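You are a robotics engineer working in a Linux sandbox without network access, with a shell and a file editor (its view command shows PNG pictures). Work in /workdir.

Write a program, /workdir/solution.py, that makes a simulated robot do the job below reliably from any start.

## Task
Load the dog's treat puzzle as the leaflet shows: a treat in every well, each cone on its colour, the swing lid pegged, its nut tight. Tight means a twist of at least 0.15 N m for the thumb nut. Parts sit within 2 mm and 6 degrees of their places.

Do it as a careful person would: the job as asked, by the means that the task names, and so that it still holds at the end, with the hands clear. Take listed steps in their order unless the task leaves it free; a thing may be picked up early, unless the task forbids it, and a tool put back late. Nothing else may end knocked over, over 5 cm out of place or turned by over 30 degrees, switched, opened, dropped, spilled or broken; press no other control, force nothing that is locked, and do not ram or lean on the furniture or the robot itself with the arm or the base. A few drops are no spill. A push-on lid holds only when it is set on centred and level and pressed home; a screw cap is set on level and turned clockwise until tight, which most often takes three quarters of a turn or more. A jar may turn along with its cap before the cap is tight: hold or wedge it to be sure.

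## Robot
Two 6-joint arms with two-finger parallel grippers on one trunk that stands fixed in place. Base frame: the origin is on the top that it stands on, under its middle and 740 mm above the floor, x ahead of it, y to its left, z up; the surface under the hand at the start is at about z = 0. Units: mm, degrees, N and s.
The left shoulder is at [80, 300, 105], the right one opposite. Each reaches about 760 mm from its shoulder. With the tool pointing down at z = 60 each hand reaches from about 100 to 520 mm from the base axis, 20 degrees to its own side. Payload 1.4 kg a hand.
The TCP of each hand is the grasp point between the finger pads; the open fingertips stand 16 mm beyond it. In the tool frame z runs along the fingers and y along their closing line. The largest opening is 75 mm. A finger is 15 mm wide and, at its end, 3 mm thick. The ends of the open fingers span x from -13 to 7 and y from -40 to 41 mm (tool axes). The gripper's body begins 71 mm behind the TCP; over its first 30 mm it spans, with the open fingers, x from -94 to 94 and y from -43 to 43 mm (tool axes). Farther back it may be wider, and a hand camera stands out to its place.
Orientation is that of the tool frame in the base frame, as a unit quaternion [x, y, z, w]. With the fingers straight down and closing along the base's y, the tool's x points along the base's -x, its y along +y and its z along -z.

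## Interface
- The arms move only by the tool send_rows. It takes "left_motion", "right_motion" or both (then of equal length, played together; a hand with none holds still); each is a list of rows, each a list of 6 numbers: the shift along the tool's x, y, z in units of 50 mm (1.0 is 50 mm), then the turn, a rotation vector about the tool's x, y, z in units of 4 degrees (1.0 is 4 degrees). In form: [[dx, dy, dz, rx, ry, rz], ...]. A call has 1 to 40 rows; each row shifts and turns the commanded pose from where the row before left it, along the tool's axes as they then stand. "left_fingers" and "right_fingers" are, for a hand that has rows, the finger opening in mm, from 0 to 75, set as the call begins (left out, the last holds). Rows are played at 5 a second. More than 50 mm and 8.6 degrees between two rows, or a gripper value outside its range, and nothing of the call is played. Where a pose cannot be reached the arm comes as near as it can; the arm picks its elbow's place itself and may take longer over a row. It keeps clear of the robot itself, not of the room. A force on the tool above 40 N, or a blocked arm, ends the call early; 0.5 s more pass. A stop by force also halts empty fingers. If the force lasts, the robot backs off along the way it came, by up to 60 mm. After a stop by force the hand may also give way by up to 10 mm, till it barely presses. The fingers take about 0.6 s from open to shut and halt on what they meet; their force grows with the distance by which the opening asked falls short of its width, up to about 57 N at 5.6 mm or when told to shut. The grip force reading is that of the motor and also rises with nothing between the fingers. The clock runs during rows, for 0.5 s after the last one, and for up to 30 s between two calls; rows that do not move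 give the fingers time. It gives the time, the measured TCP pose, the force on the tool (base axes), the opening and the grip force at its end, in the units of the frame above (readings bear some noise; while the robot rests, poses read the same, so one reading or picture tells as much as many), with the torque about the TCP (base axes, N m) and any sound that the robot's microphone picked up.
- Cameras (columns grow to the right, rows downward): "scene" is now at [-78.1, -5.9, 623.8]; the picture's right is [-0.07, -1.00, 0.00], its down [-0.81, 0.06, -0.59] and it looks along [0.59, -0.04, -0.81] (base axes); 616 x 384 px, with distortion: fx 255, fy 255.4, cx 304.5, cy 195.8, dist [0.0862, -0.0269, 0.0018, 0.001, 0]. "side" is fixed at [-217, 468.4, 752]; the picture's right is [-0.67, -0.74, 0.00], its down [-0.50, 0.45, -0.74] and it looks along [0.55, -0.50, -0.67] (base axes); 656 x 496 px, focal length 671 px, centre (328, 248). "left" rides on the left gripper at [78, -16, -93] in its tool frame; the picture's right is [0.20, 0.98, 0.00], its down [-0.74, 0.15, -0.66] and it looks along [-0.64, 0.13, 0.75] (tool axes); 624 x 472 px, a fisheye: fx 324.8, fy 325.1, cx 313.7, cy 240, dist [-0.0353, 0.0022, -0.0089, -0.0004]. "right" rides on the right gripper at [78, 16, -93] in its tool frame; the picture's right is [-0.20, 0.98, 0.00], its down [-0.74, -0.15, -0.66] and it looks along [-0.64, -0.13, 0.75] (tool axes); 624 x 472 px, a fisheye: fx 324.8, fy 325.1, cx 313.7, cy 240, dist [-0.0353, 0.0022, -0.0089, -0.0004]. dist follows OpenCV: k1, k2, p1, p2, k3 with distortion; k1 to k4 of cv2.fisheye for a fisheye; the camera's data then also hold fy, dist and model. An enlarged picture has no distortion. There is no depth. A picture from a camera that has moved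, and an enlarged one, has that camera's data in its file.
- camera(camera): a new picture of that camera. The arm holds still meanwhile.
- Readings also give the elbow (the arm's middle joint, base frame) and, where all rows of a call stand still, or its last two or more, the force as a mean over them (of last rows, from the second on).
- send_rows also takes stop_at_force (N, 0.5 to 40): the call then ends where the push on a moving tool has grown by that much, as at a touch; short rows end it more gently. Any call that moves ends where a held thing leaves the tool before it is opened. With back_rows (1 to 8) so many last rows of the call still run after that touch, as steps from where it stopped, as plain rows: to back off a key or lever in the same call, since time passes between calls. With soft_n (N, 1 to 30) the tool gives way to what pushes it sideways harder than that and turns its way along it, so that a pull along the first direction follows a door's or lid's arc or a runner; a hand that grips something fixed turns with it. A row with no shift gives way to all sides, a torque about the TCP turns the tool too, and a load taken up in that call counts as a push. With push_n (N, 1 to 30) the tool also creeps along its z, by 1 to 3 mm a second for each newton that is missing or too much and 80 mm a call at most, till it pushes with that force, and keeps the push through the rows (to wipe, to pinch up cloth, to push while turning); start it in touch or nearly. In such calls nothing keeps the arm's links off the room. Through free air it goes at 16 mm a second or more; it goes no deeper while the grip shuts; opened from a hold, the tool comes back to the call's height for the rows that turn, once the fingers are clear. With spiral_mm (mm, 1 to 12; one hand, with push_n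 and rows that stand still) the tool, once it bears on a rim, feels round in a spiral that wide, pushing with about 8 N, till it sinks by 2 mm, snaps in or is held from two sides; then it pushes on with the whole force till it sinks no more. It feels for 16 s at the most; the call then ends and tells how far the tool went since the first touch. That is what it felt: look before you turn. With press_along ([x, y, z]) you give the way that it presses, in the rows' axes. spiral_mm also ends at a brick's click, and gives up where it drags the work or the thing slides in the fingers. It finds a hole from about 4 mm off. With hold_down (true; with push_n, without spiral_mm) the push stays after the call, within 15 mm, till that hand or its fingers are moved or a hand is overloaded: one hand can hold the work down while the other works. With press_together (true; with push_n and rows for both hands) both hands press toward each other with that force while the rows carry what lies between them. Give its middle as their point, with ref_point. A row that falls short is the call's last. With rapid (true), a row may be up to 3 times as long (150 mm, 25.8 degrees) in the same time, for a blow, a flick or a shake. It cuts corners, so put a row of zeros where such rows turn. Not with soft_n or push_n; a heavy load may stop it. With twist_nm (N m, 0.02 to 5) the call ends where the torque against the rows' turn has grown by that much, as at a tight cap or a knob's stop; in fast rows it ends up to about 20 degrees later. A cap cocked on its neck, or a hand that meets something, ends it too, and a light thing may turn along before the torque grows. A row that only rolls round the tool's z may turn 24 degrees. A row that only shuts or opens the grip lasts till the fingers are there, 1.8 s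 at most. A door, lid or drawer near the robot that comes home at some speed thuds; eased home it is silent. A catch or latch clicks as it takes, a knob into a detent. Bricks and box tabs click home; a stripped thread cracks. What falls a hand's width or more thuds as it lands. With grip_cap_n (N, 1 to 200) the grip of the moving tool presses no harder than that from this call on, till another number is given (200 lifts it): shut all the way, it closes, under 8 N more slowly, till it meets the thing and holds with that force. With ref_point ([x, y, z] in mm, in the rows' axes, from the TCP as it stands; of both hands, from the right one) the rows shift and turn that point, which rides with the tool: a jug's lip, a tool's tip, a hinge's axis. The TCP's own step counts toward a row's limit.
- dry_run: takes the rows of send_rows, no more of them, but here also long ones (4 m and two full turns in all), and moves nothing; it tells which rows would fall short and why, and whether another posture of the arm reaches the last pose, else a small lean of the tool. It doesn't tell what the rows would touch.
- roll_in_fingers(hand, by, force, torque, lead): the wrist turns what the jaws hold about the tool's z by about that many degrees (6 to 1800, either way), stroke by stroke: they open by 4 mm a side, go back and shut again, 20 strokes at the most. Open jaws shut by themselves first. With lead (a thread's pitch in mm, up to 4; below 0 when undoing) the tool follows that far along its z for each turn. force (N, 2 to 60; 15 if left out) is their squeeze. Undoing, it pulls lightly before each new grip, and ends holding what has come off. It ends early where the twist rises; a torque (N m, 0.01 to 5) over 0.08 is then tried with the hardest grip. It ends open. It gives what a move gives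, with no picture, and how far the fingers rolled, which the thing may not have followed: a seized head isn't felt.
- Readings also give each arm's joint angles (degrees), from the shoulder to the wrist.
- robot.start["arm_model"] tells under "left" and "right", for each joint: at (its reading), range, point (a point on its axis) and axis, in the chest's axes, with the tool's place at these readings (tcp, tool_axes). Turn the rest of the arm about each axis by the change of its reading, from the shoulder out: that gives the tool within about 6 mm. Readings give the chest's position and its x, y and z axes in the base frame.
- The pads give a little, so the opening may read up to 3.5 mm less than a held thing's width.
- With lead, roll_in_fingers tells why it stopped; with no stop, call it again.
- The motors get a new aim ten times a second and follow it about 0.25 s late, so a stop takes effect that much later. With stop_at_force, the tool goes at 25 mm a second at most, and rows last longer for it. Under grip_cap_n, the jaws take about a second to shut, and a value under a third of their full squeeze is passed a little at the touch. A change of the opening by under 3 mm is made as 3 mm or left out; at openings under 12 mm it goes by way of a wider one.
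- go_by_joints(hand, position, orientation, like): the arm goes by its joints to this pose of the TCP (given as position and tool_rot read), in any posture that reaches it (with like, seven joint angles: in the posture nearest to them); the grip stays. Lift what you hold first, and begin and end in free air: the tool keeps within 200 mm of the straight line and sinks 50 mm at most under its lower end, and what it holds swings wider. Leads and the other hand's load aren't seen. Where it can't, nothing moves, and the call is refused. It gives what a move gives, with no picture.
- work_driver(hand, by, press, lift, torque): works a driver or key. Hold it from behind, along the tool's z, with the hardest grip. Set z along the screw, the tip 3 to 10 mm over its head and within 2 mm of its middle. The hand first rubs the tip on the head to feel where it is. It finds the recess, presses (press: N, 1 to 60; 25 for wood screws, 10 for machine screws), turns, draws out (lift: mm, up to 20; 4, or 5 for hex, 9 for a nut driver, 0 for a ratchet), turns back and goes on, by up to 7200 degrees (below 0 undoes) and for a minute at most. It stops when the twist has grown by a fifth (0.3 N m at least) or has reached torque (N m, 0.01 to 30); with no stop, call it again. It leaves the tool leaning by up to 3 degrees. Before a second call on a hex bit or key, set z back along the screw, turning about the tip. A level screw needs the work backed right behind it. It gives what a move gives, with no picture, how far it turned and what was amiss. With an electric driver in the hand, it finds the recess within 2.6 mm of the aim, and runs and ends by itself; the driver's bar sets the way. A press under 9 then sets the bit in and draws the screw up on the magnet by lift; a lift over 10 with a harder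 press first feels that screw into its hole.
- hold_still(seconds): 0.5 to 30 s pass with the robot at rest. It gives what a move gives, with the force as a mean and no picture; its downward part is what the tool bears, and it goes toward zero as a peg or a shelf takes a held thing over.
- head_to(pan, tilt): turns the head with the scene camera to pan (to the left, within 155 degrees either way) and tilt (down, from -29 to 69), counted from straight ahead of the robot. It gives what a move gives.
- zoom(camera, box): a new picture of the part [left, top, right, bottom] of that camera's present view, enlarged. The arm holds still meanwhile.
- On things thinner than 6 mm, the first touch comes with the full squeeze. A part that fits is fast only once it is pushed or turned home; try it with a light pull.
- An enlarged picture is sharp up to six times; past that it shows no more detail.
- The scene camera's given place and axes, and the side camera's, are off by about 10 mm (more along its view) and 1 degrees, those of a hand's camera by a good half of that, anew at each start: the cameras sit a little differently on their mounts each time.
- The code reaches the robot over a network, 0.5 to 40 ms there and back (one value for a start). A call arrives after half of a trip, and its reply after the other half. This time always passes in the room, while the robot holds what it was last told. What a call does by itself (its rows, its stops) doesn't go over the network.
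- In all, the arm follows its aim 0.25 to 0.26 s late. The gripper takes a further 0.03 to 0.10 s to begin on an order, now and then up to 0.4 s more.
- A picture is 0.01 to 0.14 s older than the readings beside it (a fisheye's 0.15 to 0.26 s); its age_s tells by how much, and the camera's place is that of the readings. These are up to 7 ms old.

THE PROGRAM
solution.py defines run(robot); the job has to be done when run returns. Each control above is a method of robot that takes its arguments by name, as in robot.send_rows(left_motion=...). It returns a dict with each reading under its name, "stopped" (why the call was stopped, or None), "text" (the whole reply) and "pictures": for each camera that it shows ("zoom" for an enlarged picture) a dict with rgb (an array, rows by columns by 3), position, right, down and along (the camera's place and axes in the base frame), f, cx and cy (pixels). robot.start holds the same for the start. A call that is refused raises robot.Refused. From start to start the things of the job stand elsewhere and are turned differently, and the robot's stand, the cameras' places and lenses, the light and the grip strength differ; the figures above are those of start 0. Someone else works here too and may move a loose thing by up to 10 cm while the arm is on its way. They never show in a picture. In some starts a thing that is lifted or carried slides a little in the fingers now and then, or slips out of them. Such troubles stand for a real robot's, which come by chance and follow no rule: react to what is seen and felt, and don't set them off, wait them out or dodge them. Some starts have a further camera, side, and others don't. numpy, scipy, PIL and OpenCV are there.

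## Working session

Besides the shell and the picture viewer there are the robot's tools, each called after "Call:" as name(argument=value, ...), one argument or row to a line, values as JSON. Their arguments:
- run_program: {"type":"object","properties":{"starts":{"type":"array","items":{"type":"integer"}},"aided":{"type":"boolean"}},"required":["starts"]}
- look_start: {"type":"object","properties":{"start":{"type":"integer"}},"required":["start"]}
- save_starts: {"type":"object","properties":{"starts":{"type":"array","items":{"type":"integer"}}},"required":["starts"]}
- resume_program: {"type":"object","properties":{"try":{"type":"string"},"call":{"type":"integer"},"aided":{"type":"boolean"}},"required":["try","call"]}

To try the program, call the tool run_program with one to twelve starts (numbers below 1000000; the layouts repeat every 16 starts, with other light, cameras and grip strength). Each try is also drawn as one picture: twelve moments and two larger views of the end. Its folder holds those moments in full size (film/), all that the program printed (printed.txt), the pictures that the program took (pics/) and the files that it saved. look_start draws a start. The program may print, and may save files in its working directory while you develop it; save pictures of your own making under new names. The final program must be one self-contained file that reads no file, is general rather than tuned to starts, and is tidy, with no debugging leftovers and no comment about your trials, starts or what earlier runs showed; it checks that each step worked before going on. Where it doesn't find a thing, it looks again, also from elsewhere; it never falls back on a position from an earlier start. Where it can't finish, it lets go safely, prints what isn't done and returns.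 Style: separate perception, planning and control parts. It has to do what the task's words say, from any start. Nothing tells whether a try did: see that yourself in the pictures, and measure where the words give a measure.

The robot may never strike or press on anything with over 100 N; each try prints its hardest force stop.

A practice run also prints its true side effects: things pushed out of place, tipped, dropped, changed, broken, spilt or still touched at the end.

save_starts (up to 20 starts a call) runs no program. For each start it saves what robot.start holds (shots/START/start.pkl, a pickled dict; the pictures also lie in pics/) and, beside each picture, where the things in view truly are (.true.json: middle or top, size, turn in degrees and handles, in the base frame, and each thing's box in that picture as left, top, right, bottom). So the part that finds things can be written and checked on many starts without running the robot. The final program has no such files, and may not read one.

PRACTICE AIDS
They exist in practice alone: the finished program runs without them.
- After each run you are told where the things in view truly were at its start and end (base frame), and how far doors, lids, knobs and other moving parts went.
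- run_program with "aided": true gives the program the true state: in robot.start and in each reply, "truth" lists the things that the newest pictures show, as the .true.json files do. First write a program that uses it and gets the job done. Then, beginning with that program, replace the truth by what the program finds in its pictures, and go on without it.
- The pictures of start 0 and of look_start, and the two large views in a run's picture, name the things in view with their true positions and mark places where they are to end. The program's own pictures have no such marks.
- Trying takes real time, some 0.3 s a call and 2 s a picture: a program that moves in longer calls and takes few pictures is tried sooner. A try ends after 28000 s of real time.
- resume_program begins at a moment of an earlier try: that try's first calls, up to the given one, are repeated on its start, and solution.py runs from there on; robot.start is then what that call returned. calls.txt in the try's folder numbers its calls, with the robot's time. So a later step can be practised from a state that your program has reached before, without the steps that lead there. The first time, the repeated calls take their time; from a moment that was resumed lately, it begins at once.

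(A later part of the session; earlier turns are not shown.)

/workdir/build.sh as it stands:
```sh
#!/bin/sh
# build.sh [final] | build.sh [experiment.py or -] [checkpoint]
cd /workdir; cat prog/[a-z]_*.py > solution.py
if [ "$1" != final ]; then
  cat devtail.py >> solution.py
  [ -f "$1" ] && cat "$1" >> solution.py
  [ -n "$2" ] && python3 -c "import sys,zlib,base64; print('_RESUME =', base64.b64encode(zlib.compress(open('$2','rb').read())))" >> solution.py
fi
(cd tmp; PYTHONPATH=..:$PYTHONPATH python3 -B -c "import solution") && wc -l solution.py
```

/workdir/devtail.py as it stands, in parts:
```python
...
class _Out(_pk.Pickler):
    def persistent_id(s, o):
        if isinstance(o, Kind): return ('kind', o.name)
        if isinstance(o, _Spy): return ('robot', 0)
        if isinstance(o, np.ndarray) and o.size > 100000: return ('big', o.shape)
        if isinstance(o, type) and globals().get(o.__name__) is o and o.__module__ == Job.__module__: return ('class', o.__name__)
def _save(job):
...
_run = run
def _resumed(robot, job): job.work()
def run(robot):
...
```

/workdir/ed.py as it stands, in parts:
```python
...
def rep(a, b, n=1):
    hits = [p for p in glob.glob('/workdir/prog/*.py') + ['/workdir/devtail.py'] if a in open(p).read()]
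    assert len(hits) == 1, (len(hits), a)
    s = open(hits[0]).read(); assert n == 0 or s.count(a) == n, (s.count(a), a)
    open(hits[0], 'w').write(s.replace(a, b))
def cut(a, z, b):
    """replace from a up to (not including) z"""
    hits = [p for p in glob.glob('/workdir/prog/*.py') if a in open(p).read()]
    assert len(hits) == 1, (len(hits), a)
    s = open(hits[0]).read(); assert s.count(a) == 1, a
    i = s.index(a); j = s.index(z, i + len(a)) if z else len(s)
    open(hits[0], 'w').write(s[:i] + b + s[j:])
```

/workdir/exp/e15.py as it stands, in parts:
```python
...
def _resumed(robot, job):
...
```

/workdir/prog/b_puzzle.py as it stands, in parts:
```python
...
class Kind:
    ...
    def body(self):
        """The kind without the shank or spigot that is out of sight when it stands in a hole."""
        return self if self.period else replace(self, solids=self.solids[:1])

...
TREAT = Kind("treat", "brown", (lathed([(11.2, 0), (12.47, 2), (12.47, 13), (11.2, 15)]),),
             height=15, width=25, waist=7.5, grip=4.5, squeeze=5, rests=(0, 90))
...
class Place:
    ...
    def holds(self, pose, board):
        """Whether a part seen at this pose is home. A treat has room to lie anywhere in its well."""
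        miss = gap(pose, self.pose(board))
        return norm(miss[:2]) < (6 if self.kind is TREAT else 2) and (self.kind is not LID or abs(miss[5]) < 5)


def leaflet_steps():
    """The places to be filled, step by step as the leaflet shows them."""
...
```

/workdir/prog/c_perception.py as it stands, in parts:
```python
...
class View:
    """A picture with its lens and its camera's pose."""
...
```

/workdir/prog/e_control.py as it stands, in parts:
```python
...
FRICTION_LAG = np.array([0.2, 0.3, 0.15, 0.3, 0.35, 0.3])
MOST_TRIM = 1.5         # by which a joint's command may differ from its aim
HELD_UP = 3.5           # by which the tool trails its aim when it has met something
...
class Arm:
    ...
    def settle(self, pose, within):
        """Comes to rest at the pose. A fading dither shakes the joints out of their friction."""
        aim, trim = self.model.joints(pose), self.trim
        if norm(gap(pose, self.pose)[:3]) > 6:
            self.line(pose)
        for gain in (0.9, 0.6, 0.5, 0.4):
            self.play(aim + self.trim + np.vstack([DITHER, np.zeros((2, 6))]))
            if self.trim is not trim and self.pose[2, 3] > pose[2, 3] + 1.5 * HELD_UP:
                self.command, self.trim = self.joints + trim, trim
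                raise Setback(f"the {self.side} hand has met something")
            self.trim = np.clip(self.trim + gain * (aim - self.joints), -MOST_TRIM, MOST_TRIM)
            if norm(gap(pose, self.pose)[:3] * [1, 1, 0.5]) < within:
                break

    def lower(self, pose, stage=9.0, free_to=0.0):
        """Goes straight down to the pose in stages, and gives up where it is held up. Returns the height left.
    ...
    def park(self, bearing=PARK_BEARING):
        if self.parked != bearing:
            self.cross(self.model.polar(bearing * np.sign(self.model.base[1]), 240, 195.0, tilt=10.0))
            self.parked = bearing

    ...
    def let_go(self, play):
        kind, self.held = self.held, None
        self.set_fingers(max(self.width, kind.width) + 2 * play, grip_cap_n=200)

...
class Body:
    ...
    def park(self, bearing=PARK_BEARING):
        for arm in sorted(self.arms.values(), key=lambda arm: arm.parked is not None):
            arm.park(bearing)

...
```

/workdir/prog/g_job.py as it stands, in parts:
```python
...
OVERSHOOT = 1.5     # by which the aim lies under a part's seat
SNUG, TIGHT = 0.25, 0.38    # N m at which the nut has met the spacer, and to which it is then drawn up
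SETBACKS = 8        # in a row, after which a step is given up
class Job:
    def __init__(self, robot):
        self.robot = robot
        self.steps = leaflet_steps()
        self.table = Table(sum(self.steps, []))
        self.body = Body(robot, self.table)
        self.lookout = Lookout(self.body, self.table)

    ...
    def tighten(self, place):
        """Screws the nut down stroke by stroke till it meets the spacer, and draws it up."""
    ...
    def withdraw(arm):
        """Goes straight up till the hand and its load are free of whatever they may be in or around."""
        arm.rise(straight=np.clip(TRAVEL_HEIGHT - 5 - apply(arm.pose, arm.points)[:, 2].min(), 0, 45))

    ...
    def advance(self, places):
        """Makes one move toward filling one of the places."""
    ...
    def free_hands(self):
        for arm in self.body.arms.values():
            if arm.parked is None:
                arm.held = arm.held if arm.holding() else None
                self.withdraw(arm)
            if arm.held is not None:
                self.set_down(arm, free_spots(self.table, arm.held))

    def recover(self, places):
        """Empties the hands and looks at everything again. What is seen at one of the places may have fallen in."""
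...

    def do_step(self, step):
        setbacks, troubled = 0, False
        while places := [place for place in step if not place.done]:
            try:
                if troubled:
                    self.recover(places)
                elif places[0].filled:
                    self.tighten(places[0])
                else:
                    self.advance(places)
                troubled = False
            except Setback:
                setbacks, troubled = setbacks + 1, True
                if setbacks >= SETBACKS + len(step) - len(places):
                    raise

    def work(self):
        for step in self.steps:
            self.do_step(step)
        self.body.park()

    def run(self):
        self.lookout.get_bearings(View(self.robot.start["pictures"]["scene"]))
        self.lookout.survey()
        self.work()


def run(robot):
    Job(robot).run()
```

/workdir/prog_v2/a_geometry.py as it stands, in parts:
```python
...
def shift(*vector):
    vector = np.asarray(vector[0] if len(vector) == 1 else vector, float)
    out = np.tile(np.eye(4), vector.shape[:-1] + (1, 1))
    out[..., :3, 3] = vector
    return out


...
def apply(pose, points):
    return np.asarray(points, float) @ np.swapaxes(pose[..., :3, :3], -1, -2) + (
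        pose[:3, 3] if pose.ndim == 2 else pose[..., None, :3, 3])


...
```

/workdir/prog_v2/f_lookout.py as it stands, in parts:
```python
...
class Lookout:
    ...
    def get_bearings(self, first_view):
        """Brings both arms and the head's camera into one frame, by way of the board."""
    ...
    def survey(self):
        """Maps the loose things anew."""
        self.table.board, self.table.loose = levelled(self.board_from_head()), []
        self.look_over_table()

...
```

```bash
cd /workdir && cat prog/c_perception.py
```

```text
# ======================================================================================================================
# Perception
# ======================================================================================================================

# hue, its tolerance, the least saturation and the usual one
COLOURS = {"blue": (212, 16, 0.22, 0.55), "red": (2, 11, 0.33, 0.75), "yellow": (46, 11, 0.48, 0.85),
           "green": (125, 32, 0.2, 0.62), "brown": (25, 7, 0.44, 0.6), "orange": (24, 9, 0.55, 0.87),
           "purple": (270, 28, 0.25, 0.62), "teal": (180, 14, 0.3, 0.78)}
CONTRASTS = {"red": (1, 0, -1), "yellow": (0.7, 0.3, -1), "green": (0, 1, -1)}
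SAMPLE = 0.5        # pixels between the samples across an edge
MIRRORED = 0.45     # credit for an edge of the wrong colour, as a glossy flank mirrors what is around it

# How far a fit may stray from its guess: along x, y and z, and about them
UNKNOWN = (20, 20, 20, 4, 4, 10)
ON_LEVEL = (20, 20, 1.0, 0.15, 0.15, 10)
SEATED = (20, 20, 0.1, 0.05, 0.05, 30)
SQUARE = (20, 20, 1.5, 0.2, 0.2, 30)
LEANING = (20, 20, 4, 8, 8, 30)
GRIPPED = (1.5, 0.5, 1.0, 0.5, 1.0, 1.5)
SLID = (6, 1, 6, 2, 12, 4)


class View:
    """A picture with its lens and its camera's pose."""

    def __init__(self, picture):
        self.image = np.asarray(picture["rgb"], np.float32)
        self.focal = np.array([picture["f"], picture.get("fy", picture["f"])], float)
        self.centre = np.array([picture["cx"], picture["cy"]]) - 0.5
        self.fisheye = picture.get("model") == "fisheye"
        self.distortion = picture.get("dist")
        self.pose = pose_of([picture["right"], picture["down"], picture["along"]], picture["position"])
        self.size = np.array(self.image.shape[1::-1])

    @property
    def eye(self):
        return self.pose[:3, 3]

    def _bend(self, xy):
        if self.distortion is None:
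            return xy
        if self.fisheye:
            square = np.minimum(norm(xy), 1.45)[..., None] ** 2
            return xy * np.polyval([*self.distortion[3::-1], 1], square)
        k1, k2, p1, p2, k3 = self.distortion
        square = np.minimum(norm(xy) ** 2, 3)[..., None]
        return xy * np.polyval([k3, k2, k1, 1], square) + square * [p2, p1] + 2 * xy * (xy @ [p2, p1])[..., None]

    def pixels(self, points):
        local = (np.asarray(points, float) - self.eye) @ self.pose[:3, :3]
        if self.fisheye:
            xy = unit(local[..., :2]) * np.arctan2(norm(local[..., :2]), local[..., 2])[..., None]
        else:
            xy = np.clip(local[..., :2] / np.maximum(local[..., 2:], 1e-6), -9, 9)
        return self._bend(xy) * self.focal + self.centre

    def rays(self, pixels):
        bent = (np.asarray(pixels, float) - self.centre) / self.focal
        xy = bent.copy()
        for _ in range(15):
            xy += 0.8 * (bent - self._bend(xy))
        depth = np.ones_like(xy[..., :1])
        if self.fisheye:
            xy, depth = unit(xy) * np.sin(norm(xy))[..., None], np.cos(norm(xy))[..., None]
        return unit(np.concatenate([xy, depth], -1)) @ self.pose[:3, :3].T

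    def on_level(self, pixels, z):
        rays = self.rays(pixels)
        return self.eye + rays * ((z - self.eye[2]) / np.minimum(rays[..., 2:], -1e-3))

    def scale(self, point):
        """Pixels per mm at a point."""
        return self.focal[0] / norm(point - self.eye)

    def inside(self, pixels, border=5):
        return np.all((pixels > border) & (pixels < self.size - 1 - border), -1)

    def sample(self, pixels):
        at = pixels.astype(np.float32)
        return cv2.remap(self.image, at[..., 0], at[..., 1], cv2.INTER_LINEAR)

    def cover(self, solids, grow=0):
        """The mask of what convex solids cover, grown by so many pixels."""
        mask = np.zeros(self.image.shape[:2], np.uint8)
        for solid in solids:
            cv2.fillConvexPoly(mask, cv2.convexHull(np.round(self.pixels(solid)).astype(np.int32)), 1)
        return cv2.dilate(mask, np.ones((2 * grow + 1,) * 2, np.uint8)) > 0


def hsv(rgb):
    return np.moveaxis(cv2.cvtColor(np.asarray(rgb, np.float32) / 255, cv2.COLOR_RGB2HSV), -1, 0)


def likeness(rgb, colour):
    """From 0 to 1, how much each pixel is of that colour."""
    hue, saturation, value = hsv(rgb)
    if colour == "black":
        return ramp(value, 0.3, 0.2) * ramp(value * saturation, 0.1, 0.06)
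    middle, width, least, _ = COLOURS[colour]
    return (ramp(abs(wrap(hue - middle)), width + 3, width - 3) * ramp(saturation, least - 0.05, least + 0.05)
            * ramp(value, 0.04, 0.09))


# ---------------------------------------------------------------------------------------------- models fitted to edges

def ahead(rows, pixels):
    return np.roll(rows, -round(pixels / SAMPLE), axis=1)


def slope(rows):
    return gaussian_filter1d(rows, 0.85 / SAMPLE, axis=1, order=1) / SAMPLE


def outline_strength(rows, colour):
    """How steep and how credible an edge from the colour out to anything else is, along each row of pixels."""
    if colour == "black":
        steep = slope(rows).mean(2)
        return steep, steep / (rows.mean(2) + 15) / 0.04, np.maximum(ramp(np.ptp(ahead(rows, -3), axis=2), 30, 18), MIRRORED)
    hue, saturation, value = hsv(gaussian_filter1d(rows, 0.8 / SAMPLE, axis=1))
    middle, _, _, usual = COLOURS[colour]
    off = abs(saturation * value / (value + 0.02) * np.exp(1j * np.radians(hue - middle)) / usual - 1)
    steep = norm(slope(rows))
    inner, outer = ahead(off, -2.5), ahead(off, 2.5)
    outermost = 0.4 + 0.6 * ramp(off[:, -4:].mean(1, keepdims=True) - outer, 0.3, 0.1)
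    gate = ramp(outer - inner, 0.05, 0.2) * ramp(inner, 1.1, 0.85) * outermost
    return steep, steep / (rows.mean(2) + 25) / 0.04, np.maximum(gate, MIRRORED * (colour != "blue"))


def circle_strength(rows, colour, feature):
    """The same for an edge from a hole or a printed ring out to a top of the colour."""
    like = likeness(rows, colour)
    bright = rows[..., 2 if colour == "blue" else 0]
    if feature == "hole":
        steep, inner = slope(bright), like if colour == "blue" else np.ones_like(like)
    else:
        steep, inner = -slope(rows @ np.float32(CONTRASTS[feature])), np.maximum(likeness(rows, feature), 0.6 * (1 - like))
    return steep, steep / (ahead(bright, 2.5) + 10) / 0.05, ahead(like, 2.5) * ahead(inner, -2)


def find_edges(view, pixels, normals, reach, strength):
    """How far along each normal the best edge lies, and what it counts for: 0 if there is none."""
    steps = np.arange(-reach - 4, reach + 4.01, SAMPLE)
    line = pixels[:, None] + normals[:, None] * steps[:, None]
    across = normals[:, None, ::-1] * [-0.8, 0.8]
    steep, contrast, gate = strength(sum(view.sample(line + k * across) for k in (-1, 0, 1)) / 3)
    before, after = ahead(steep, -SAMPLE), ahead(steep, SAMPLE)
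    score = np.minimum(contrast, 1 + 0.03 * contrast) * gate * ((steep >= before) & (steep > after))
    score = score * (abs(steps) <= reach) * (1 - 0.4 * abs(steps) / reach)
    best = np.arange(len(pixels)), score.argmax(1)
    between = 0.5 * (before - after)[best] / np.minimum((before - 2 * steep + after)[best], -1e-6)
    return steps[best[1]] + SAMPLE * np.clip(between, -1, 1), (score[best] > 0.3) * np.where(gate[best] == MIRRORED, 0.7, 1)


def outline(view, pose, solids):
    """Points on the outline of convex solids, each with a neighbour along it and one toward the inside."""
    eye, corners = apply(inv(pose), view.eye), np.vstack(solids)
    forward = unit(np.clip(eye, corners.min(0), corners.max(0)) - eye)
    right = unit(np.cross(np.eye(3)[abs(forward).argmin()], forward))

    def flat(points):
        local = (points - eye) @ np.array([right, np.cross(forward, right), forward]).T
        return np.float32(1000 * local[:, :2] / np.maximum(local[:, 2:], 1))

    hulls = [solid[cv2.convexHull(flat(solid), returnPoints=False).ravel()] for solid in solids]
    out = []
    for hull in hulls:
        loop = np.vstack([hull, hull[:1]])
        run = np.r_[0, np.cumsum(norm(np.diff(loop, axis=0)))]
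        count = int(11 * np.sqrt(run[-1]))
        at = (np.arange(count) + 0.5) / count * run[-1]
        edge = np.searchsorted(run, at) - 1
        along = loop[edge + 1] - loop[edge]
        points = loop[edge] + along * ((at - run[edge]) / np.diff(run)[edge])[:, None]
        free = np.ones(count, bool)
        for other in (flat(other) for other in hulls if other is not hull):
            free &= [cv2.pointPolygonTest(other, point.tolist(), True) < -2 for point in flat(points)]
        out.append(np.stack([points, points + 0.1 * unit(along), points + 0.02 * (hull.mean(0) - points)])[:, free])
    return np.concatenate(out, 1)


def circle(x, y, z, radius):
    """The same three sets of points for a circle; with a radius below 0 its outside counts as the inside."""
    out = lathed([(1, 0)], int(20 + abs(radius)))
    points = out * abs(radius) + [x, y, z]
    return np.stack([points, points + 0.1 * np.cross(UP, out), points - 0.1 * np.sign(radius) * out])


def match_edges(view, kind, pose, reach, hidden=None):
    """Model points with the pixel, normal and worth of the edge found for each, and how many were looked for."""
    groups = [(circle(*where), partial(circle_strength, colour=kind.colour, feature=feature))
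              for *where, feature in kind.circles]
    if kind.solids:
        groups.append((outline(view, pose, kind.solids), partial(outline_strength, colour=kind.colour)))
    found, sought = [np.zeros((0, 8))], 0
    for points, strength in groups:
        pixels, along, inward = view.pixels(apply(pose, points))
        normals = unit((along - pixels)[:, ::-1] * [1, -1])
        normals *= np.sign(np.sum(normals * (pixels - inward), 1))[:, None]
        seen = view.inside(pixels)
        if hidden is not None:
            seen[seen] = ~hidden[tuple(np.round(pixels[seen]).astype(int).T[::-1])]
        if seen.any():
            offset, worth = find_edges(view, pixels[seen], normals[seen], reach, strength)
            found.append(np.c_[points[0, seen], pixels[seen] + offset[:, None] * normals[seen], normals[seen], worth][worth > 0])
            sought += seen.sum()
    return np.vstack(found), sought


@dataclass
class Fit:
    pose: np.ndarray
    edges: float    # edge points that agree with the pose
    share: float    # their share of those looked for

    @property
    def merit(self):
        return self.share * np.sqrt(self.edges)


def fit(view, kind, guess, spread, reach, hidden=None, pivot=None):
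    """Moves a model from the guess onto the picture's edges, looking for them up to reach mm away.

    The spreads hold for shifts along and turns about the axes of the pivot, by default the table's at its middle."""
    pivot = shift(Thing(kind, guess).middle) if pivot is None else pivot
    scale = view.scale(pivot[:3, 3])
    local, x = inv(pivot) @ guess, np.zeros(6)
    finest = max(2.5, 0.5 * scale)
    widest = max(finest, reach * scale)
    for reach in np.geomspace(widest, finest, 3 + int(1.5 * np.log2(widest / finest))):
        found, sought = match_edges(view, kind, pivot @ nudge(x) @ local, reach, hidden)

        def misses(x):
            return np.sum((view.pixels(apply(pivot @ nudge(x) @ local, found[:, :3])) - found[:, 3:5]) * found[:, 5:7], 1)

        x, left = solve(misses, spread, scale=0.4 * reach, start=x, rounds=4)
    edges = found[abs(left) < max(0.8, 0.25 * scale), 7].sum()
    return Fit(pivot @ nudge(x) @ local, edges, edges / max(sought, 1))


def best_fit(view, kind, trials, hidden, pivot=None):
    """The pose from the best of the trials (guess, spread, reach); a later one has to be clearly better."""
    best = Fit(None, 0, 0.0)
    for trial in trials:
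        result = fit(view, kind, *trial, hidden, pivot)
        best = result if result.merit > 1.1 * best.merit else best
        if best.share > 0.9 and best.edges >= 40:
            break
    return best.pose if best.share >= 0.55 and best.edges >= 25 else None


# ------------------------------------------------------------------------------------------------ searching the table

class Plan:
    """A picture as seen from above on one level, within a box (x from, x to, y from, y to)."""
    CELL = 2.5

    def __init__(self, view, box, z):
        self.z = z
        self.x, self.y = np.meshgrid(np.arange(*box[:2], self.CELL), np.arange(*box[2:], self.CELL), indexing="ij")
        pixels = view.pixels(np.dstack([self.x, self.y, np.full_like(self.x, z)]))
        self.image, self.seen = view.sample(pixels), view.inside(pixels)

    def within(self, pose, size):
        local = apply(inv(pose), np.dstack([self.x, self.y, self.x * 0]))
        return np.all(abs(local[..., :2]) < np.divide(size, 2), -1)

    def search(self, layers, template, radius, yaws, allowed=True):
        """The pose at which template(u, v), one weight for each layer, scores best."""
        half = int(radius / self.CELL)
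        grid = np.dstack(np.mgrid[-half:half + 1, -half:half + 1]) * self.CELL
        layers = [np.pad(np.float32(layer * self.seen), half) for layer in layers]
        best = None, -np.inf
        for yaw in yaws:
            weights = template(*np.moveaxis(grid @ about("z", yaw)[:2, :2], -1, 0))
            score = sum(cv2.matchTemplate(layer, np.float32(weight), cv2.TM_CCORR) for layer, weight in zip(layers, weights))
            at = np.unravel_index(np.where(allowed, score, -np.inf).argmax(), score.shape)
            if score[at] > best[1]:
                best = shift(self.x[at], self.y[at], self.z) @ about("z", yaw), score[at]
        return best[0]


def search_board(view, box):
    plan = Plan(view, box, BOARD_TOP)
    blue, brightness = likeness(plan.image, "blue"), plan.image[..., 2]
    holes = blue * ramp(brightness / (cv2.morphologyEx(brightness, cv2.MORPH_CLOSE, np.ones((17, 17))) + 1), 0.8, 0.55)
    pale = (1 - blue) * ramp(plan.image[..., 0], 50, 90) * ramp(np.ptp(plan.image, axis=2) / (plan.image.max(2) + 1), 0.5, 0.4)

    def template(u, v):
        top = (abs(u) < BOARD_SIZE[0] / 2) & (abs(v) < BOARD_SIZE[1] / 2)
        wells = sum(np.hypot(u - x, v - y) < WELL_RADIUS for x, y in WELLS)
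        lid = (abs(u) < 110) & (abs(v - STUD[1]) < 22)
        return [0.15 * top, -0.25 * top, wells, 0.3 * lid,
                *(5.0 * (abs(np.hypot(u - x, v - y) - 25.5) < 3.5) for x, y in RINGS.values())]

    layers = [blue, pale, holes, likeness(plan.image, "orange"), *(likeness(plan.image, colour) for colour in RINGS)]
    return plan.search([cv2.GaussianBlur(layer, (0, 0), 1) for layer in layers], template, 148, np.arange(0, 360, 6))


def search_furniture(view, box, board):
    """The middle of the leaflet's foot, its x pointing away from the robot, and the two trays."""
    plan = Plan(view, box, TRAY_RIM / 2)
    light = cv2.GaussianBlur(np.log(plan.image.mean(2) + 15), (0, 0), 0.7)
    along_x, along_y = np.gradient(light)
    clear = ~plan.within(board @ shift(0, 0, -BOARD_TOP), np.add(BOARD_SIZE, 30))
    busy = ramp(np.hypot(along_x, along_y), 0.01, 0.06) * clear
    ink = clear * ramp(cv2.morphologyEx(light, cv2.MORPH_BLACKHAT, np.ones((9, 9))), 0.1, 0.4)
    pictured = clear * likeness(plan.image, "blue")

    def sheet(u, v):
        wide = abs(v) < LEAFLET_WIDTH / 2
        return [10.0 * wide * (abs(u) < 3), wide * (u > 10) * (u < 150) - 1.0 * wide * (u < 0) * (u > -25),
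                wide * (u > 15) * (u < 130) * 0.5 - 2.0 * wide * (u < 5) * (u > -100)]

    leaflet = plan.search([ramp(along_x, 0.005, 0.04) * clear, ink, pictured], sheet, 250, np.arange(-20, 21, 2),
                          (plan.x > board[0, 3]) & (abs(plan.y) < 400))
    busy *= ~plan.within(leaflet @ shift(250, 0, 0), (510, LEAFLET_WIDTH + 150))

    def rim(u, v):
        out = np.maximum(abs(u) - TRAY_SIZE[0] / 2, abs(v) - TRAY_SIZE[1] / 2)
        return [1.0 * (abs(out + 2) < 4) - 0.5 * (abs(abs(out + 2) - 13) < 4)]

    trays = []
    for _ in range(2):
        trays.append(plan.search([busy], rim, 200, np.arange(0, 180, 2), (plan.x > 150) & (plan.x < 520)))
        busy *= ~plan.within(trays[-1], np.add(TRAY_SIZE, 10))
    return leaflet, trays


def centroid(polygon):
    moments = cv2.moments(polygon)
    return np.float32([moments["m10"], moments["m01"]]) / moments["m00"]


def find_parts(view, kind, level):
    """For each patch with a kind's colour and size: the resting poses that may explain it, each with its agreement.

    level(point) is the height of the floor there."""
    mask = np.uint8(likeness(cv2.GaussianBlur(view.image, (0, 0), 1), kind.colour) > 0.5)
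    _, labels, patches, centres = cv2.connectedComponentsWithStats(cv2.morphologyEx(mask, cv2.MORPH_OPEN, np.ones((3, 3))))
    found = []
    for label, (left, top, wide, high, area) in enumerate(patches):
        if label == 0 or area < 25 or not view.inside(np.array([[left, top], [left + wide, top + high]]), 0).all():
            continue
        rows, columns = np.nonzero(labels[top:top + high, left:left + wide] == label)
        hull = cv2.convexHull(np.float32(np.c_[columns + left, rows + top]))
        spanned, floor = cv2.contourArea(hull) + 1, level(view.on_level(centres[label], kind.waist))
        if not 8 < np.ptp(view.on_level(hull[:, 0], floor + kind.waist), axis=0).max() < 2 * np.ptp(kind.points):
            continue
        readings = []
        for lean in kind.rests:
            rest, points = kind.resting(lean), (kind if lean else kind.body).points
            footprint = view.on_level(hull[:, 0], floor + apply(rest, points)[:, 2].mean())
            (x, y), (length, width), yaw = cv2.minAreaRect(np.float32(footprint[:, :2]))
            for spin in range(0, 360, 30) if lean == 90 else [yaw if length > width else yaw + 90]:
                pose = shift(x, y, floor) @ about("z", spin) @ rest
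                expected = cv2.convexHull(np.float32(view.pixels(apply(pose, points))))
                offset = centroid(hull) - centroid(expected)
                overlap = cv2.intersectConvexConvex(expected + offset, hull)[0]
                pose = shift(np.subtract(*view.on_level([centroid(hull), centroid(expected)], floor + kind.waist))) @ pose
                agreement = overlap / (spanned + cv2.contourArea(expected) - overlap) * min(1, area / spanned)
                readings.append((agreement - 0.1 * bool(lean), pose))
        readings.sort(key=lambda reading: -reading[0])
        if readings[0][0] > 0.4:
            found.append(readings)
    return found


def locate_board(view, guess, spread, hidden=False, cargo=()):
    """The board's pose, near the guess or else up to 150 mm from it; the cargo is the solids that stand on it."""
    def attempt(pose, reach):
        return fit(view, BOARD, pose, spread, reach, view.cover([apply(pose, solid) for solid in cargo], 3) | hidden)

    best = attempt(guess, 6)
    if best.share < 0.65 or best.edges < 80:
        x, y = guess[:2, 3]
        elsewhere = attempt(attempt(search_board(view, (x - 290, x + 290, y - 290, y + 290)), 10).pose, 3)
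        best = max(best, attempt(best.pose, 3), elsewhere, key=lambda result: result.merit)
    return best.pose if best.share >= 0.45 and best.edges >= 60 else None


def locate_resting(view, kind, guesses, hidden):
    """A part that rests squarely in one of the guessed poses, or else leans on something."""
    if kind is NUT:
        guesses = [about_own_upright(guess, angle) for guess in guesses for angle in (0, 15, -15)]
    trials = [(guess, spread, kind.width / 4) for spread in (SQUARE, LEANING) for guess in guesses]
    return best_fit(view, kind.body if kind is PEG and lean_of(guesses[0]) < 30 else kind, trials, hidden)


def about_own_upright(pose, angle):
    return moved(pose, np.r_[np.zeros(5), angle])


def locate_held(view, kind, guess, pinch, hidden):
    """A part between the fingers; it may have slid along them or swung about the pinch."""
    slides = [(0, 0, 0), (0, 5, 0), (5, 0, 0), (-5, 0, 0), (0, 0, 14), (0, 0, -14)]
    trials = [(pinch @ nudge([x, 0, z, 0, swing, 0]) @ inv(pinch) @ guess, SLID, 5) for x, z, swing in slides]
    return best_fit(view, kind, [(guess, GRIPPED, 2.5), *trials], hidden, pinch)


def locate_placed(view, place, board, hidden):
    """A part at or near its place, taken to be as low as its seat."""
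    kind, guess = place.kind, place.pose(board)
    if kind is TREAT:
        hidden = hidden | ~view.cover([apply(place.pose(board, 0), lathed([(WELL_RADIUS - 1, 0)]))])
    guesses = [guess @ about("z", angle) for angle in ((0, 15, -15) if kind is NUT else [0])]
    return best_fit(view, kind.body, [(guess, SEATED, 5) for guess in guesses], hidden)


def lid_offset(view, place, board, hidden):
    """How far the lid's hole is off a peg's place, as the lid may have swung aside."""
    guess = board @ shift(*STUD, 0)
    around = view.cover([apply(place.pose(board, LID.height), lathed([(17, 0)]))])
    result = fit(view, replace(LID, solids=()), guess, (9, 9, 0.01, 0.01, 0.01, 0.01), 9, hidden | ~around)
    return gap(result.pose, guess)[:3] * (result.edges >= 10)


def find_fingertips(views, mount):
    """The pixels of the open fingertips, from pictures of one hand camera with different backgrounds."""
    brightest = np.max([cv2.GaussianBlur(view.image.max(2), (0, 0), 0.6) for view in views], 0)
    tool, fine, half = views[0].pose @ inv(mount), 4, 48
    tips = []
    for side in (-1, 1):
        guess, beyond = views[0].pixels(apply(tool, [[0, side * 38.5, 16], [0, side * 38.5, 17]]))
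        outward, corner = unit(beyond - guess), np.round(guess).astype(int) - half
        patch = brightest[corner[1]:corner[1] + 2 * half, corner[0]:corner[0] + 2 * half]
        patch = cv2.resize(patch, None, fx=fine, fy=fine, interpolation=cv2.INTER_CUBIC)
        _, labels, sizes, _ = cv2.connectedComponentsWithStats(np.uint8(patch < np.percentile(patch, [4, 75]).mean()))
        finger = (np.argwhere(labels == 1 + sizes[1:, 4].argmax())[:, ::-1] + 0.5) / fine - 0.5 + corner
        end = np.sort(finger @ outward)[-6:].mean()
        middle = finger[finger @ outward > end - 3].mean(0)
        tips.append(middle + outward * (end - middle @ outward))
    return np.array(tips)
```

```bash
cd /workdir; grep -l go_by_joints exp/*.py src/* 2>/dev/null; cat ed.py; ls runs | tail -8; cat exp/e14.py
```

```text
exp/e5.py
import glob
def rep(a, b, n=1):
    hits = [p for p in glob.glob('/workdir/prog/*.py') + ['/workdir/devtail.py'] if a in open(p).read()]
    assert len(hits) == 1, (len(hits), a)
    s = open(hits[0]).read(); assert n == 0 or s.count(a) == n, (s.count(a), a)
    open(hits[0], 'w').write(s.replace(a, b))
def cut(a, z, b):
    """replace from a up to (not including) z"""
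    hits = [p for p in glob.glob('/workdir/prog/*.py') if a in open(p).read()]
    assert len(hits) == 1, (len(hits), a)
    s = open(hits[0]).read(); assert s.count(a) == 1, a
    i = s.index(a); j = s.index(z, i + len(a)) if z else len(s)
    open(hits[0], 'w').write(s[:i] + b + s[j:])
020_start5
021_start5
022_start5
023_start5
024_start5
025_start5
026_start5
027_start5

def _resumed(robot, job):
    fresh = leaflet_steps()
    for a, b in zip(sum(fresh, []), job.table.places): a.filled = b.filled
    job.steps = fresh; job.table.places = sum(fresh, [])
    job.work()
```

```bash
cd /workdir && grep -v "^\[.*locate_board" runs/026_start5/trace.txt | cut -c1-200 | tail -90
```

```text
[494 780s] twist False 0.25 at 47/47 [-0.9  3.   1.6 -0.1  0.4 -0.3] F [-2.3, -1.7, -1.9] M [0.16, -0.19, -0.01]
[498 792s] settle [-0.3 -0.4  0.1 -0.1 -0.   0.1] trim [-0.6  0.8 -0.5 -0.4  0.1 -0.8]
[499 794s] grip width 38.9 hold [-0.2  0.5 19.9] tilt 0 q [  51.    6.  109.   66.   90. -110.]
[503 807s] twist False 0.25 at 47/47 [-1.3  2.5  1.5 -0.1  0.4 -0.2] F [-1.5, -1.9, -0.1] M [0.19, -0.08, 0.05]
[507 819s] settle [ 0.6  1.   0.5  0.1  0.  -0. ] trim [-0.6  1.  -0.8 -0.3  0.  -0.8]
[508 821s] grip width 38.9 hold [ 0.3 -1.2 19.5] tilt 0 q [  51.    6.  110.   66.   91. -110.]
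[512 833s] twist False 0.25 at 47/47 [-1.2  2.7  2.2  0.3  0.3 -0.3] F [-1.9, -2.2, -0.8] M [0.3, -0.3, 0.01]
[516 846s] settle [-0.4  0.2  0.5 -0.   0.1 -0. ] trim [-0.6  1.  -0.9 -0.2  0.  -0.7]
[517 848s] grip width 38.5 hold [-0.4 -0.  19.5] tilt 0 q [  51.    6.  109.   66.   91. -110.]
[521 860s] twist False 0.25 at 47/47 [-1.2  1.7  1.6 -0.2  0.3 -0.2] F [-1.9, -3.3, -0.1] M [0.32, -0.28, 0.01]
[525 872s] settle [-0.4  0.3  0.9  0.   0.1  0.1] trim [-0.5  1.  -1.2  0.1 -0.1 -0.7]
[526 874s] grip width 38.2 hold [-0.6 -0.2 19.1] tilt 0 q [  51.    6.  109.   66.   91. -110.]
[530 886s] twist False 0.25 at 47/47 [-0.9  1.8  2.5  0.2  0.1 -0.3] F [-2.2, -2.8, 0.6] M [0.37, -0.53, 0.03]
[534 899s] settle [ 0.5 -0.5 -0.3 -0.2  0.1 -0.2] trim [-0.6  1.2 -1.3  0.2 -0.  -0.6]
[535 901s] grip width 37.8 hold [ 0.7  0.3 20.3] tilt 0 q [  51.    6.  109.   66.   90. -110.]
[539 915s] twist False 0.25 at 47/47 [-1.5  2.5  1.3  0.2  0.4  0.1] F [-1.1, -2.7, 0.0] M [0.25, -0.25, 0.0]
[543 927s] settle [-1.1 -0.2  0.5  0.1 -0.1 -0. ] trim [-0.5  0.9 -1.1  0.2 -0.  -0.4]
[544 930s] grip width 38.5 hold [-1.   0.5 19.6] tilt 0 q [  51.    6.  109.   66.   91. -110.]
[546 934s] send_rows | right joints allow a turn about the tool's z of: [190.0, -50.0] stopped in row 9 (right hand): the torque grew by the amount asked; the commanded pose is now the measured one
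[546 934s] twist True 0.25 at 9/47 [-1.5  0.2  0.7  0.   1.   0.1] F [1.3, -1.0, -0.8] M [0.09, -0.11, 0.05]
[548 937s] send_rows | right joints allow a turn about the tool's z of: [190.0, -50.0] stopped in row 4 (right hand): the torque grew by the amount asked; the commanded pose is now the measured one
[548 937s] twist True 0.38 at 9/47 [-1.4  0.2  0.8  0.1  1.1  1.1] F [0.4, 0.6, 0.3] M [0.0, 0.01, 0.03]
[553 941s] locate_placed thumb nut q=0.82/98/3 [  0.3   0.1   0.1  -0.   -0.  -12.3]
[553 941s] inspect True
[553 941s] plan_move ==== left yellow cone from [440. 253.  44.] to [160.  90.  22.] cost 44.4
[557 960s] locate_resting yellow cone q=0.91/124/6 [ 1.2 -0.   0.3  0.2 -4.  -0. ] at [443.7 253.7   4.3] lean 4
[557 960s] plan_move ==== left yellow cone from [443.7 253.7   4.3] to (0.0, -40.0) cost 1.4
[560 963s] locate_resting yellow cone q=0.91/138/1 [-0.2  0.  -1.4  0.  -0.   0. ] at [440.2 255.3   2.6] lean 0
[564 969s] settle [-0.7  1.8 -0.8  0.2  0.5  0.2] trim [-0.1  0.5 -0.5  0.3  0.1  0.1]
[565 969s] locate_resting yellow cone q=0.86/130/2 [-0.  -0.7  0.8 -0.1 -0.1 -0. ] at [440.2 254.6   3.4] lean 0
[569 974s] lower left 0.5 [-0.6  0.1]
[570 976s] grip width 42.5 hold [ 0.5 -0.  28.5] tilt 0 q [ 8. 37. 77. 65. 92. -2.]
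[576 983s] locate_held yellow cone q=0.95/91/1 [-0.   0.2 -1.5 -0.3 -0.  -0. ]
[581 993s] settle [-0.  -0.7  1.  -0.1  0.2 -0. ] trim [-0.3  0.6 -0.9  0.4 -0.1 -0. ]
[582 993s] locate_held yellow cone q=0.89/84/7 [ 0.  -0.   0.3 -0.1  0.5 -0. ]
[587 1006s] settle [ 0.5 -1.1  0.9 -0.2 -0.1 -0. ] trim [-0.3  0.7 -1.   0.4 -0.1 -0.1]
[588 1006s] locate_held yellow cone q=0.89/85/7 [-0.1  0.1 -0.1 -0.   0.2 -0. ]
[591 1013s] settle [ 0.3  0.3  0.1  0.2 -0.1 -0.4] trim [-0.3  0.7 -1.2  0.5 -0.1 -0.1]
[592 1013s] locate_held yellow cone q=0.82/79/7 [ 0.   0.1  0.  -0.1 -0.1  0. ]
[594 1017s] settle [0.5 0.2 0.  0.  0.2 0. ] trim [-0.4  0.9 -1.5  0.7 -0.3 -0.2]
[595 1017s] locate_held yellow cone q=0.83/79/7 [-0.1 -0.2 -0.   0.1 -0.  -0. ]
[598 1020s] lower left 1.1 [-0.3  0.7]
[603 1024s] locate_placed yellow cone q=0.87/130/1 [ 1.2 -0.6 -0.1  0.1 -0.   0. ]
[603 1024s] inspect True
[603 1024s] plan_move ==== left green cone from [390.3 125.   44. ] to [120.  90.  22.] cost 44.4
[606 1038s] locate_resting green cone q=0.89/136/10 [ 0.1 -0.1 -0.4 -0.1 -0.1 -0. ] at [392.6 126.9   3.6] lean 0
[606 1038s] plan_move ==== left green cone from [392.6 126.9   3.6] to (75.0, -40.0) cost 1.3
[609 1045s] locate_resting green cone q=0.91/138/1 [-0.1 -0.4 -1.8 -0.1  0.1 -0. ] at [389.9 124.1   2.2] lean 0
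[613 1051s] settle [-0.8 -1.1 -1.2  0.1 -0.1  0.2] trim [-0.2  1.  -1.3  0.5 -0.2  0.2]
[614 1051s] locate_resting green cone q=0.91/137/2 [ 0.3  0.2  1.6 -2.8 -0.5  0. ] at [390.2 124.2   3.8] lean 3
[618 1056s] lower left 0.5 [-0.2 -0.3]
[619 1059s] grip width 42.8 hold [-0.3 -0.  28.6] tilt 3 q [ 33.  27.  91.  59.  90. -57.]
[624 1064s] locate_held green cone q=0.86/83/7 [-0.8  0.3 -0.8 -0.1  0.5  0. ]
[629 1074s] settle [-0.3 -0.3  0.3 -0.1  0.   0.1] trim [-0.4  0.8 -1.2  0.4 -0.3 -0.1]
[630 1074s] locate_held green cone q=0.87/83/7 [ 0.1 -0.1  0.3 -0.   0.6  0. ]
[634 1084s] settle [-0.2 -0.7  0.7 -0.   0.1 -0.2] trim [-0.3  0.8 -1.5  0.6 -0.2 -0.1]
[635 1084s] locate_held green cone q=0.85/83/7 [ 0.1  0.   0.1 -0.   0.2  0. ]
[637 1088s] settle [ 0.4  0.1  1.1 -0.1  0.1  0.1] trim [-0.4  0.8 -1.5  0.7 -0.3 -0.1]
[638 1088s] locate_held green cone q=0.86/82/7 [-0.1 -0.2  0.1  0.1  0.  -0. ]
[641 1090s] lower left 1.9 [-0.4  1. ]
[646 1095s] locate_placed green cone q=0.83/125/1 [ 0.5 -0.3 -0.1  0.  -0.  -0. ]
[646 1095s] inspect True
[646 1095s] plan_move ==== left red cone from [362.3 331.8  44. ] to [110.  50.  22.] cost 43.8
[649 1106s] locate_resting red cone q=0.97/140/6 [-0.5 -0.6 -3.8 -1.   0.9  0. ] at [361.2 331.8   0.2] lean 1
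[649 1106s] plan_move ==== left red cone from [361.2 331.8   0.2] to (-75.0, -40.0) cost 1.6
[652 1113s] locate_resting red cone q=0.93/140/1 [-0.  -0.1 -1.4 -0.  -0.   0. ] at [362.7 333.3   2.6] lean 0
[658 1123s] settle [ 0.3 -0.3  0.9  0.1 -0.1 -0.2] trim [ 0.3  0.4 -0.5  0.3  0.1  0.6]
[659 1123s] locate_resting red cone q=0.89/135/2 [ 0.3 -0.6  0.8  0.1 -0.   0. ] at [363.  332.7   3.4] lean 0
[663 1128s] lower left 1.5 [-0.4 -0.1]
[664 1130s] grip width 42.5 hold [ 0.3  0.1 29.5] tilt 0 q [-12.  14. 110.  55.  93.  59.]
[670 1142s] locate_held red cone q=0.89/86/7 [ 0.5  0.2 -2.2 -0.1 -0.1  0. ]
[676 1154s] settle [ 0.2 -0.1  0.8 -0.2 -0.1 -0.1] trim [ 0.1 -0.2 -0.4  0.6 -0.1  0.5]
[677 1154s] locate_held red cone q=0.81/77/7 [ 0.2 -0.   0.4  0.   0.6 -0. ]
[679 1158s] settle [-0.5  0.   0.2  0.  -0.   0.1] trim [ 0.2 -0.3 -0.4  0.6 -0.   0.7]
[680 1158s] locate_held red cone q=0.81/77/7 [-0.1 -0.   0.   0.1  0.  -0. ]
[682 1162s] settle [ 0.4  0.1  0.5 -0.1  0.   0. ] trim [ 0.1 -0.3 -0.4  0.6 -0.1  0.6]
[683 1162s] locate_held red cone q=0.82/78/7 [-0.2 -0.1 -0.1  0.  -0.1  0. ]
[686 1169s] settle [ 0.3  0.4  1.2 -0.1 -0.3 -0. ] trim [ 0.1 -0.3 -0.3  0.5  0.1  0.5]
[687 1169s] locate_held red cone q=0.81/78/7 [ 0.3  0.2  0.1 -0.1  0.3  0. ]
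[689 1172s] settle [ 0.2 -0.4  0.  -0.2  0.1 -0.2] trim [ 0.  -0.3 -0.3  0.5 -0.1  0.2]
[690 1172s] locate_held red cone q=0.80/76/7 [-0.1 -0.1  0.   0.   0.  -0. ]
[692 1176s] settle [-0.5 -0.   0.7 -0.   0.   0.3] trim [ 0.1 -0.3 -0.5  0.6 -0.1  0.5]
[693 1176s] locate_held red cone q=0.84/81/7 [ 0.  -0.2  0.   0.1  0.1 -0. ]
[696 1179s] lower left 0.4 [-0.4  1. ]
[701 1183s] locate_placed red cone q=0.67/101/1 [ 0.5 -2.7 -0.  -0.   0.  -0. ]
[701 1183s] inspect False
[701 1183s] SETBACK the red cone does not sit in its place
[711 1192s] survey thumb nut(135,679|3.8|L89) thumb nut(97,492|3.0|L89) red cone(339,-8|0.0)
[714 1200s] locate_placed red cone q=0.85/127/1 [ 0.3 -0.9 -0.  -0.   0.  -0. ]
[714 1200s] inspect True
```

```bash
cd /workdir && cat > tmp/p1.py <<'EOF'
from ed import *
rep("SNUG, TIGHT = 0.25, 0.38    #", "SNUG, TIGHT = 0.25, 0.6     #")
rep("(6 if self.kind is TREAT else 2)", "(6 if self.kind is TREAT else 3)")
rep("""            self.trim = np.clip(self.trim + gain * (aim - self.joints), -MOST_TRIM, MOST_TRIM)
""", """            wanted = self.trim + gain * (aim - self.joints)
            self.trim = np.clip(wanted, -MOST_TRIM, MOST_TRIM)
            self.command = self.command - (wanted - self.trim)
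""")
rep("MOST_TRIM = 1.5         # by which a joint's command may differ from its aim", "MOST_TRIM = 1.5         # by which a joint can sag under its command; beyond that, the command is not what it is taken for")
cut("    def do_step(self, step):", None, '''    def do_step(self, step):
        setbacks, troubled = 0, False
        while places := [place for place in step if not place.done]:
            try:
                if troubled:
                    self.recover(places)
                elif places[0].filled:
                    self.tighten(places[0])
                else:
                    self.advance(places)
                troubled = False
            except self.troubles:
                setbacks, troubled = setbacks + 1, True
                if setbacks >= SETBACKS + len(step) - len(places):
                    raise

    def prepare(self):
        for tries_left in (2, 1, 0):
            try:
                self.lookout.get_bearings(View(self.robot.start["pictures"]["scene"]))
                return self.lookout.survey()
            except self.troubles:
                if not tries_left:
                    raise

    def work(self):
        for step in self.steps:
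            self.do_step(step)

    def leave(self):
        """Sets down what a hand still holds, if need be straight below it, and takes the hands out of the way."""
        for arm in self.body.arms.values():
            if arm.held is not None:
                with suppress(*self.troubles):
                    self.free_hands()
            with suppress(*self.troubles):
                if arm.held is not None:
                    arm.lower(shift(0, 0, -apply(arm.pose, arm.points)[:, 2].min()) @ arm.pose)
                    arm.let_go(3.0)
                    self.withdraw(arm)
        with suppress(*self.troubles):
            self.body.park()

    def report(self):
        undone = [f"{place.kind.name} {'not tight' if place.filled else 'not in its place'}"
                  for place in self.table.places if not place.done]
        print("Not done: " + ", ".join(undone) + "." if undone else "The puzzle is loaded.")


def run(robot):
    job = Job(robot)
    try:
        job.prepare()
        job.work()
    except job.troubles as trouble:
        print(f"Giving up: {trouble}.")
    finally:
        job.leave()
        job.report()
''')
rep("""        self.robot = robot
        self.steps = leaflet_steps()
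""", """        self.robot, self.troubles = robot, (Setback, robot.Refused)
        self.steps = leaflet_steps()
""")
rep("""def _resumed(robot, job): job.work()""", """def _resumed(robot, job): job.troubles = (Setback, robot.Refused); job.work(); job.leave(); job.report()""")
rep("""        if isinstance(o, _Spy): return ('robot', 0)
""", """        if isinstance(o, _Spy): return ('robot', 0)
        if _S['job'] is not None and o is _S['job'].troubles: return ('big', (1,))
""")
EOF
PYTHONPATH=.:$PYTHONPATH python3 tmp/p1.py && ./build.sh
```

```text
1911 solution.py
```

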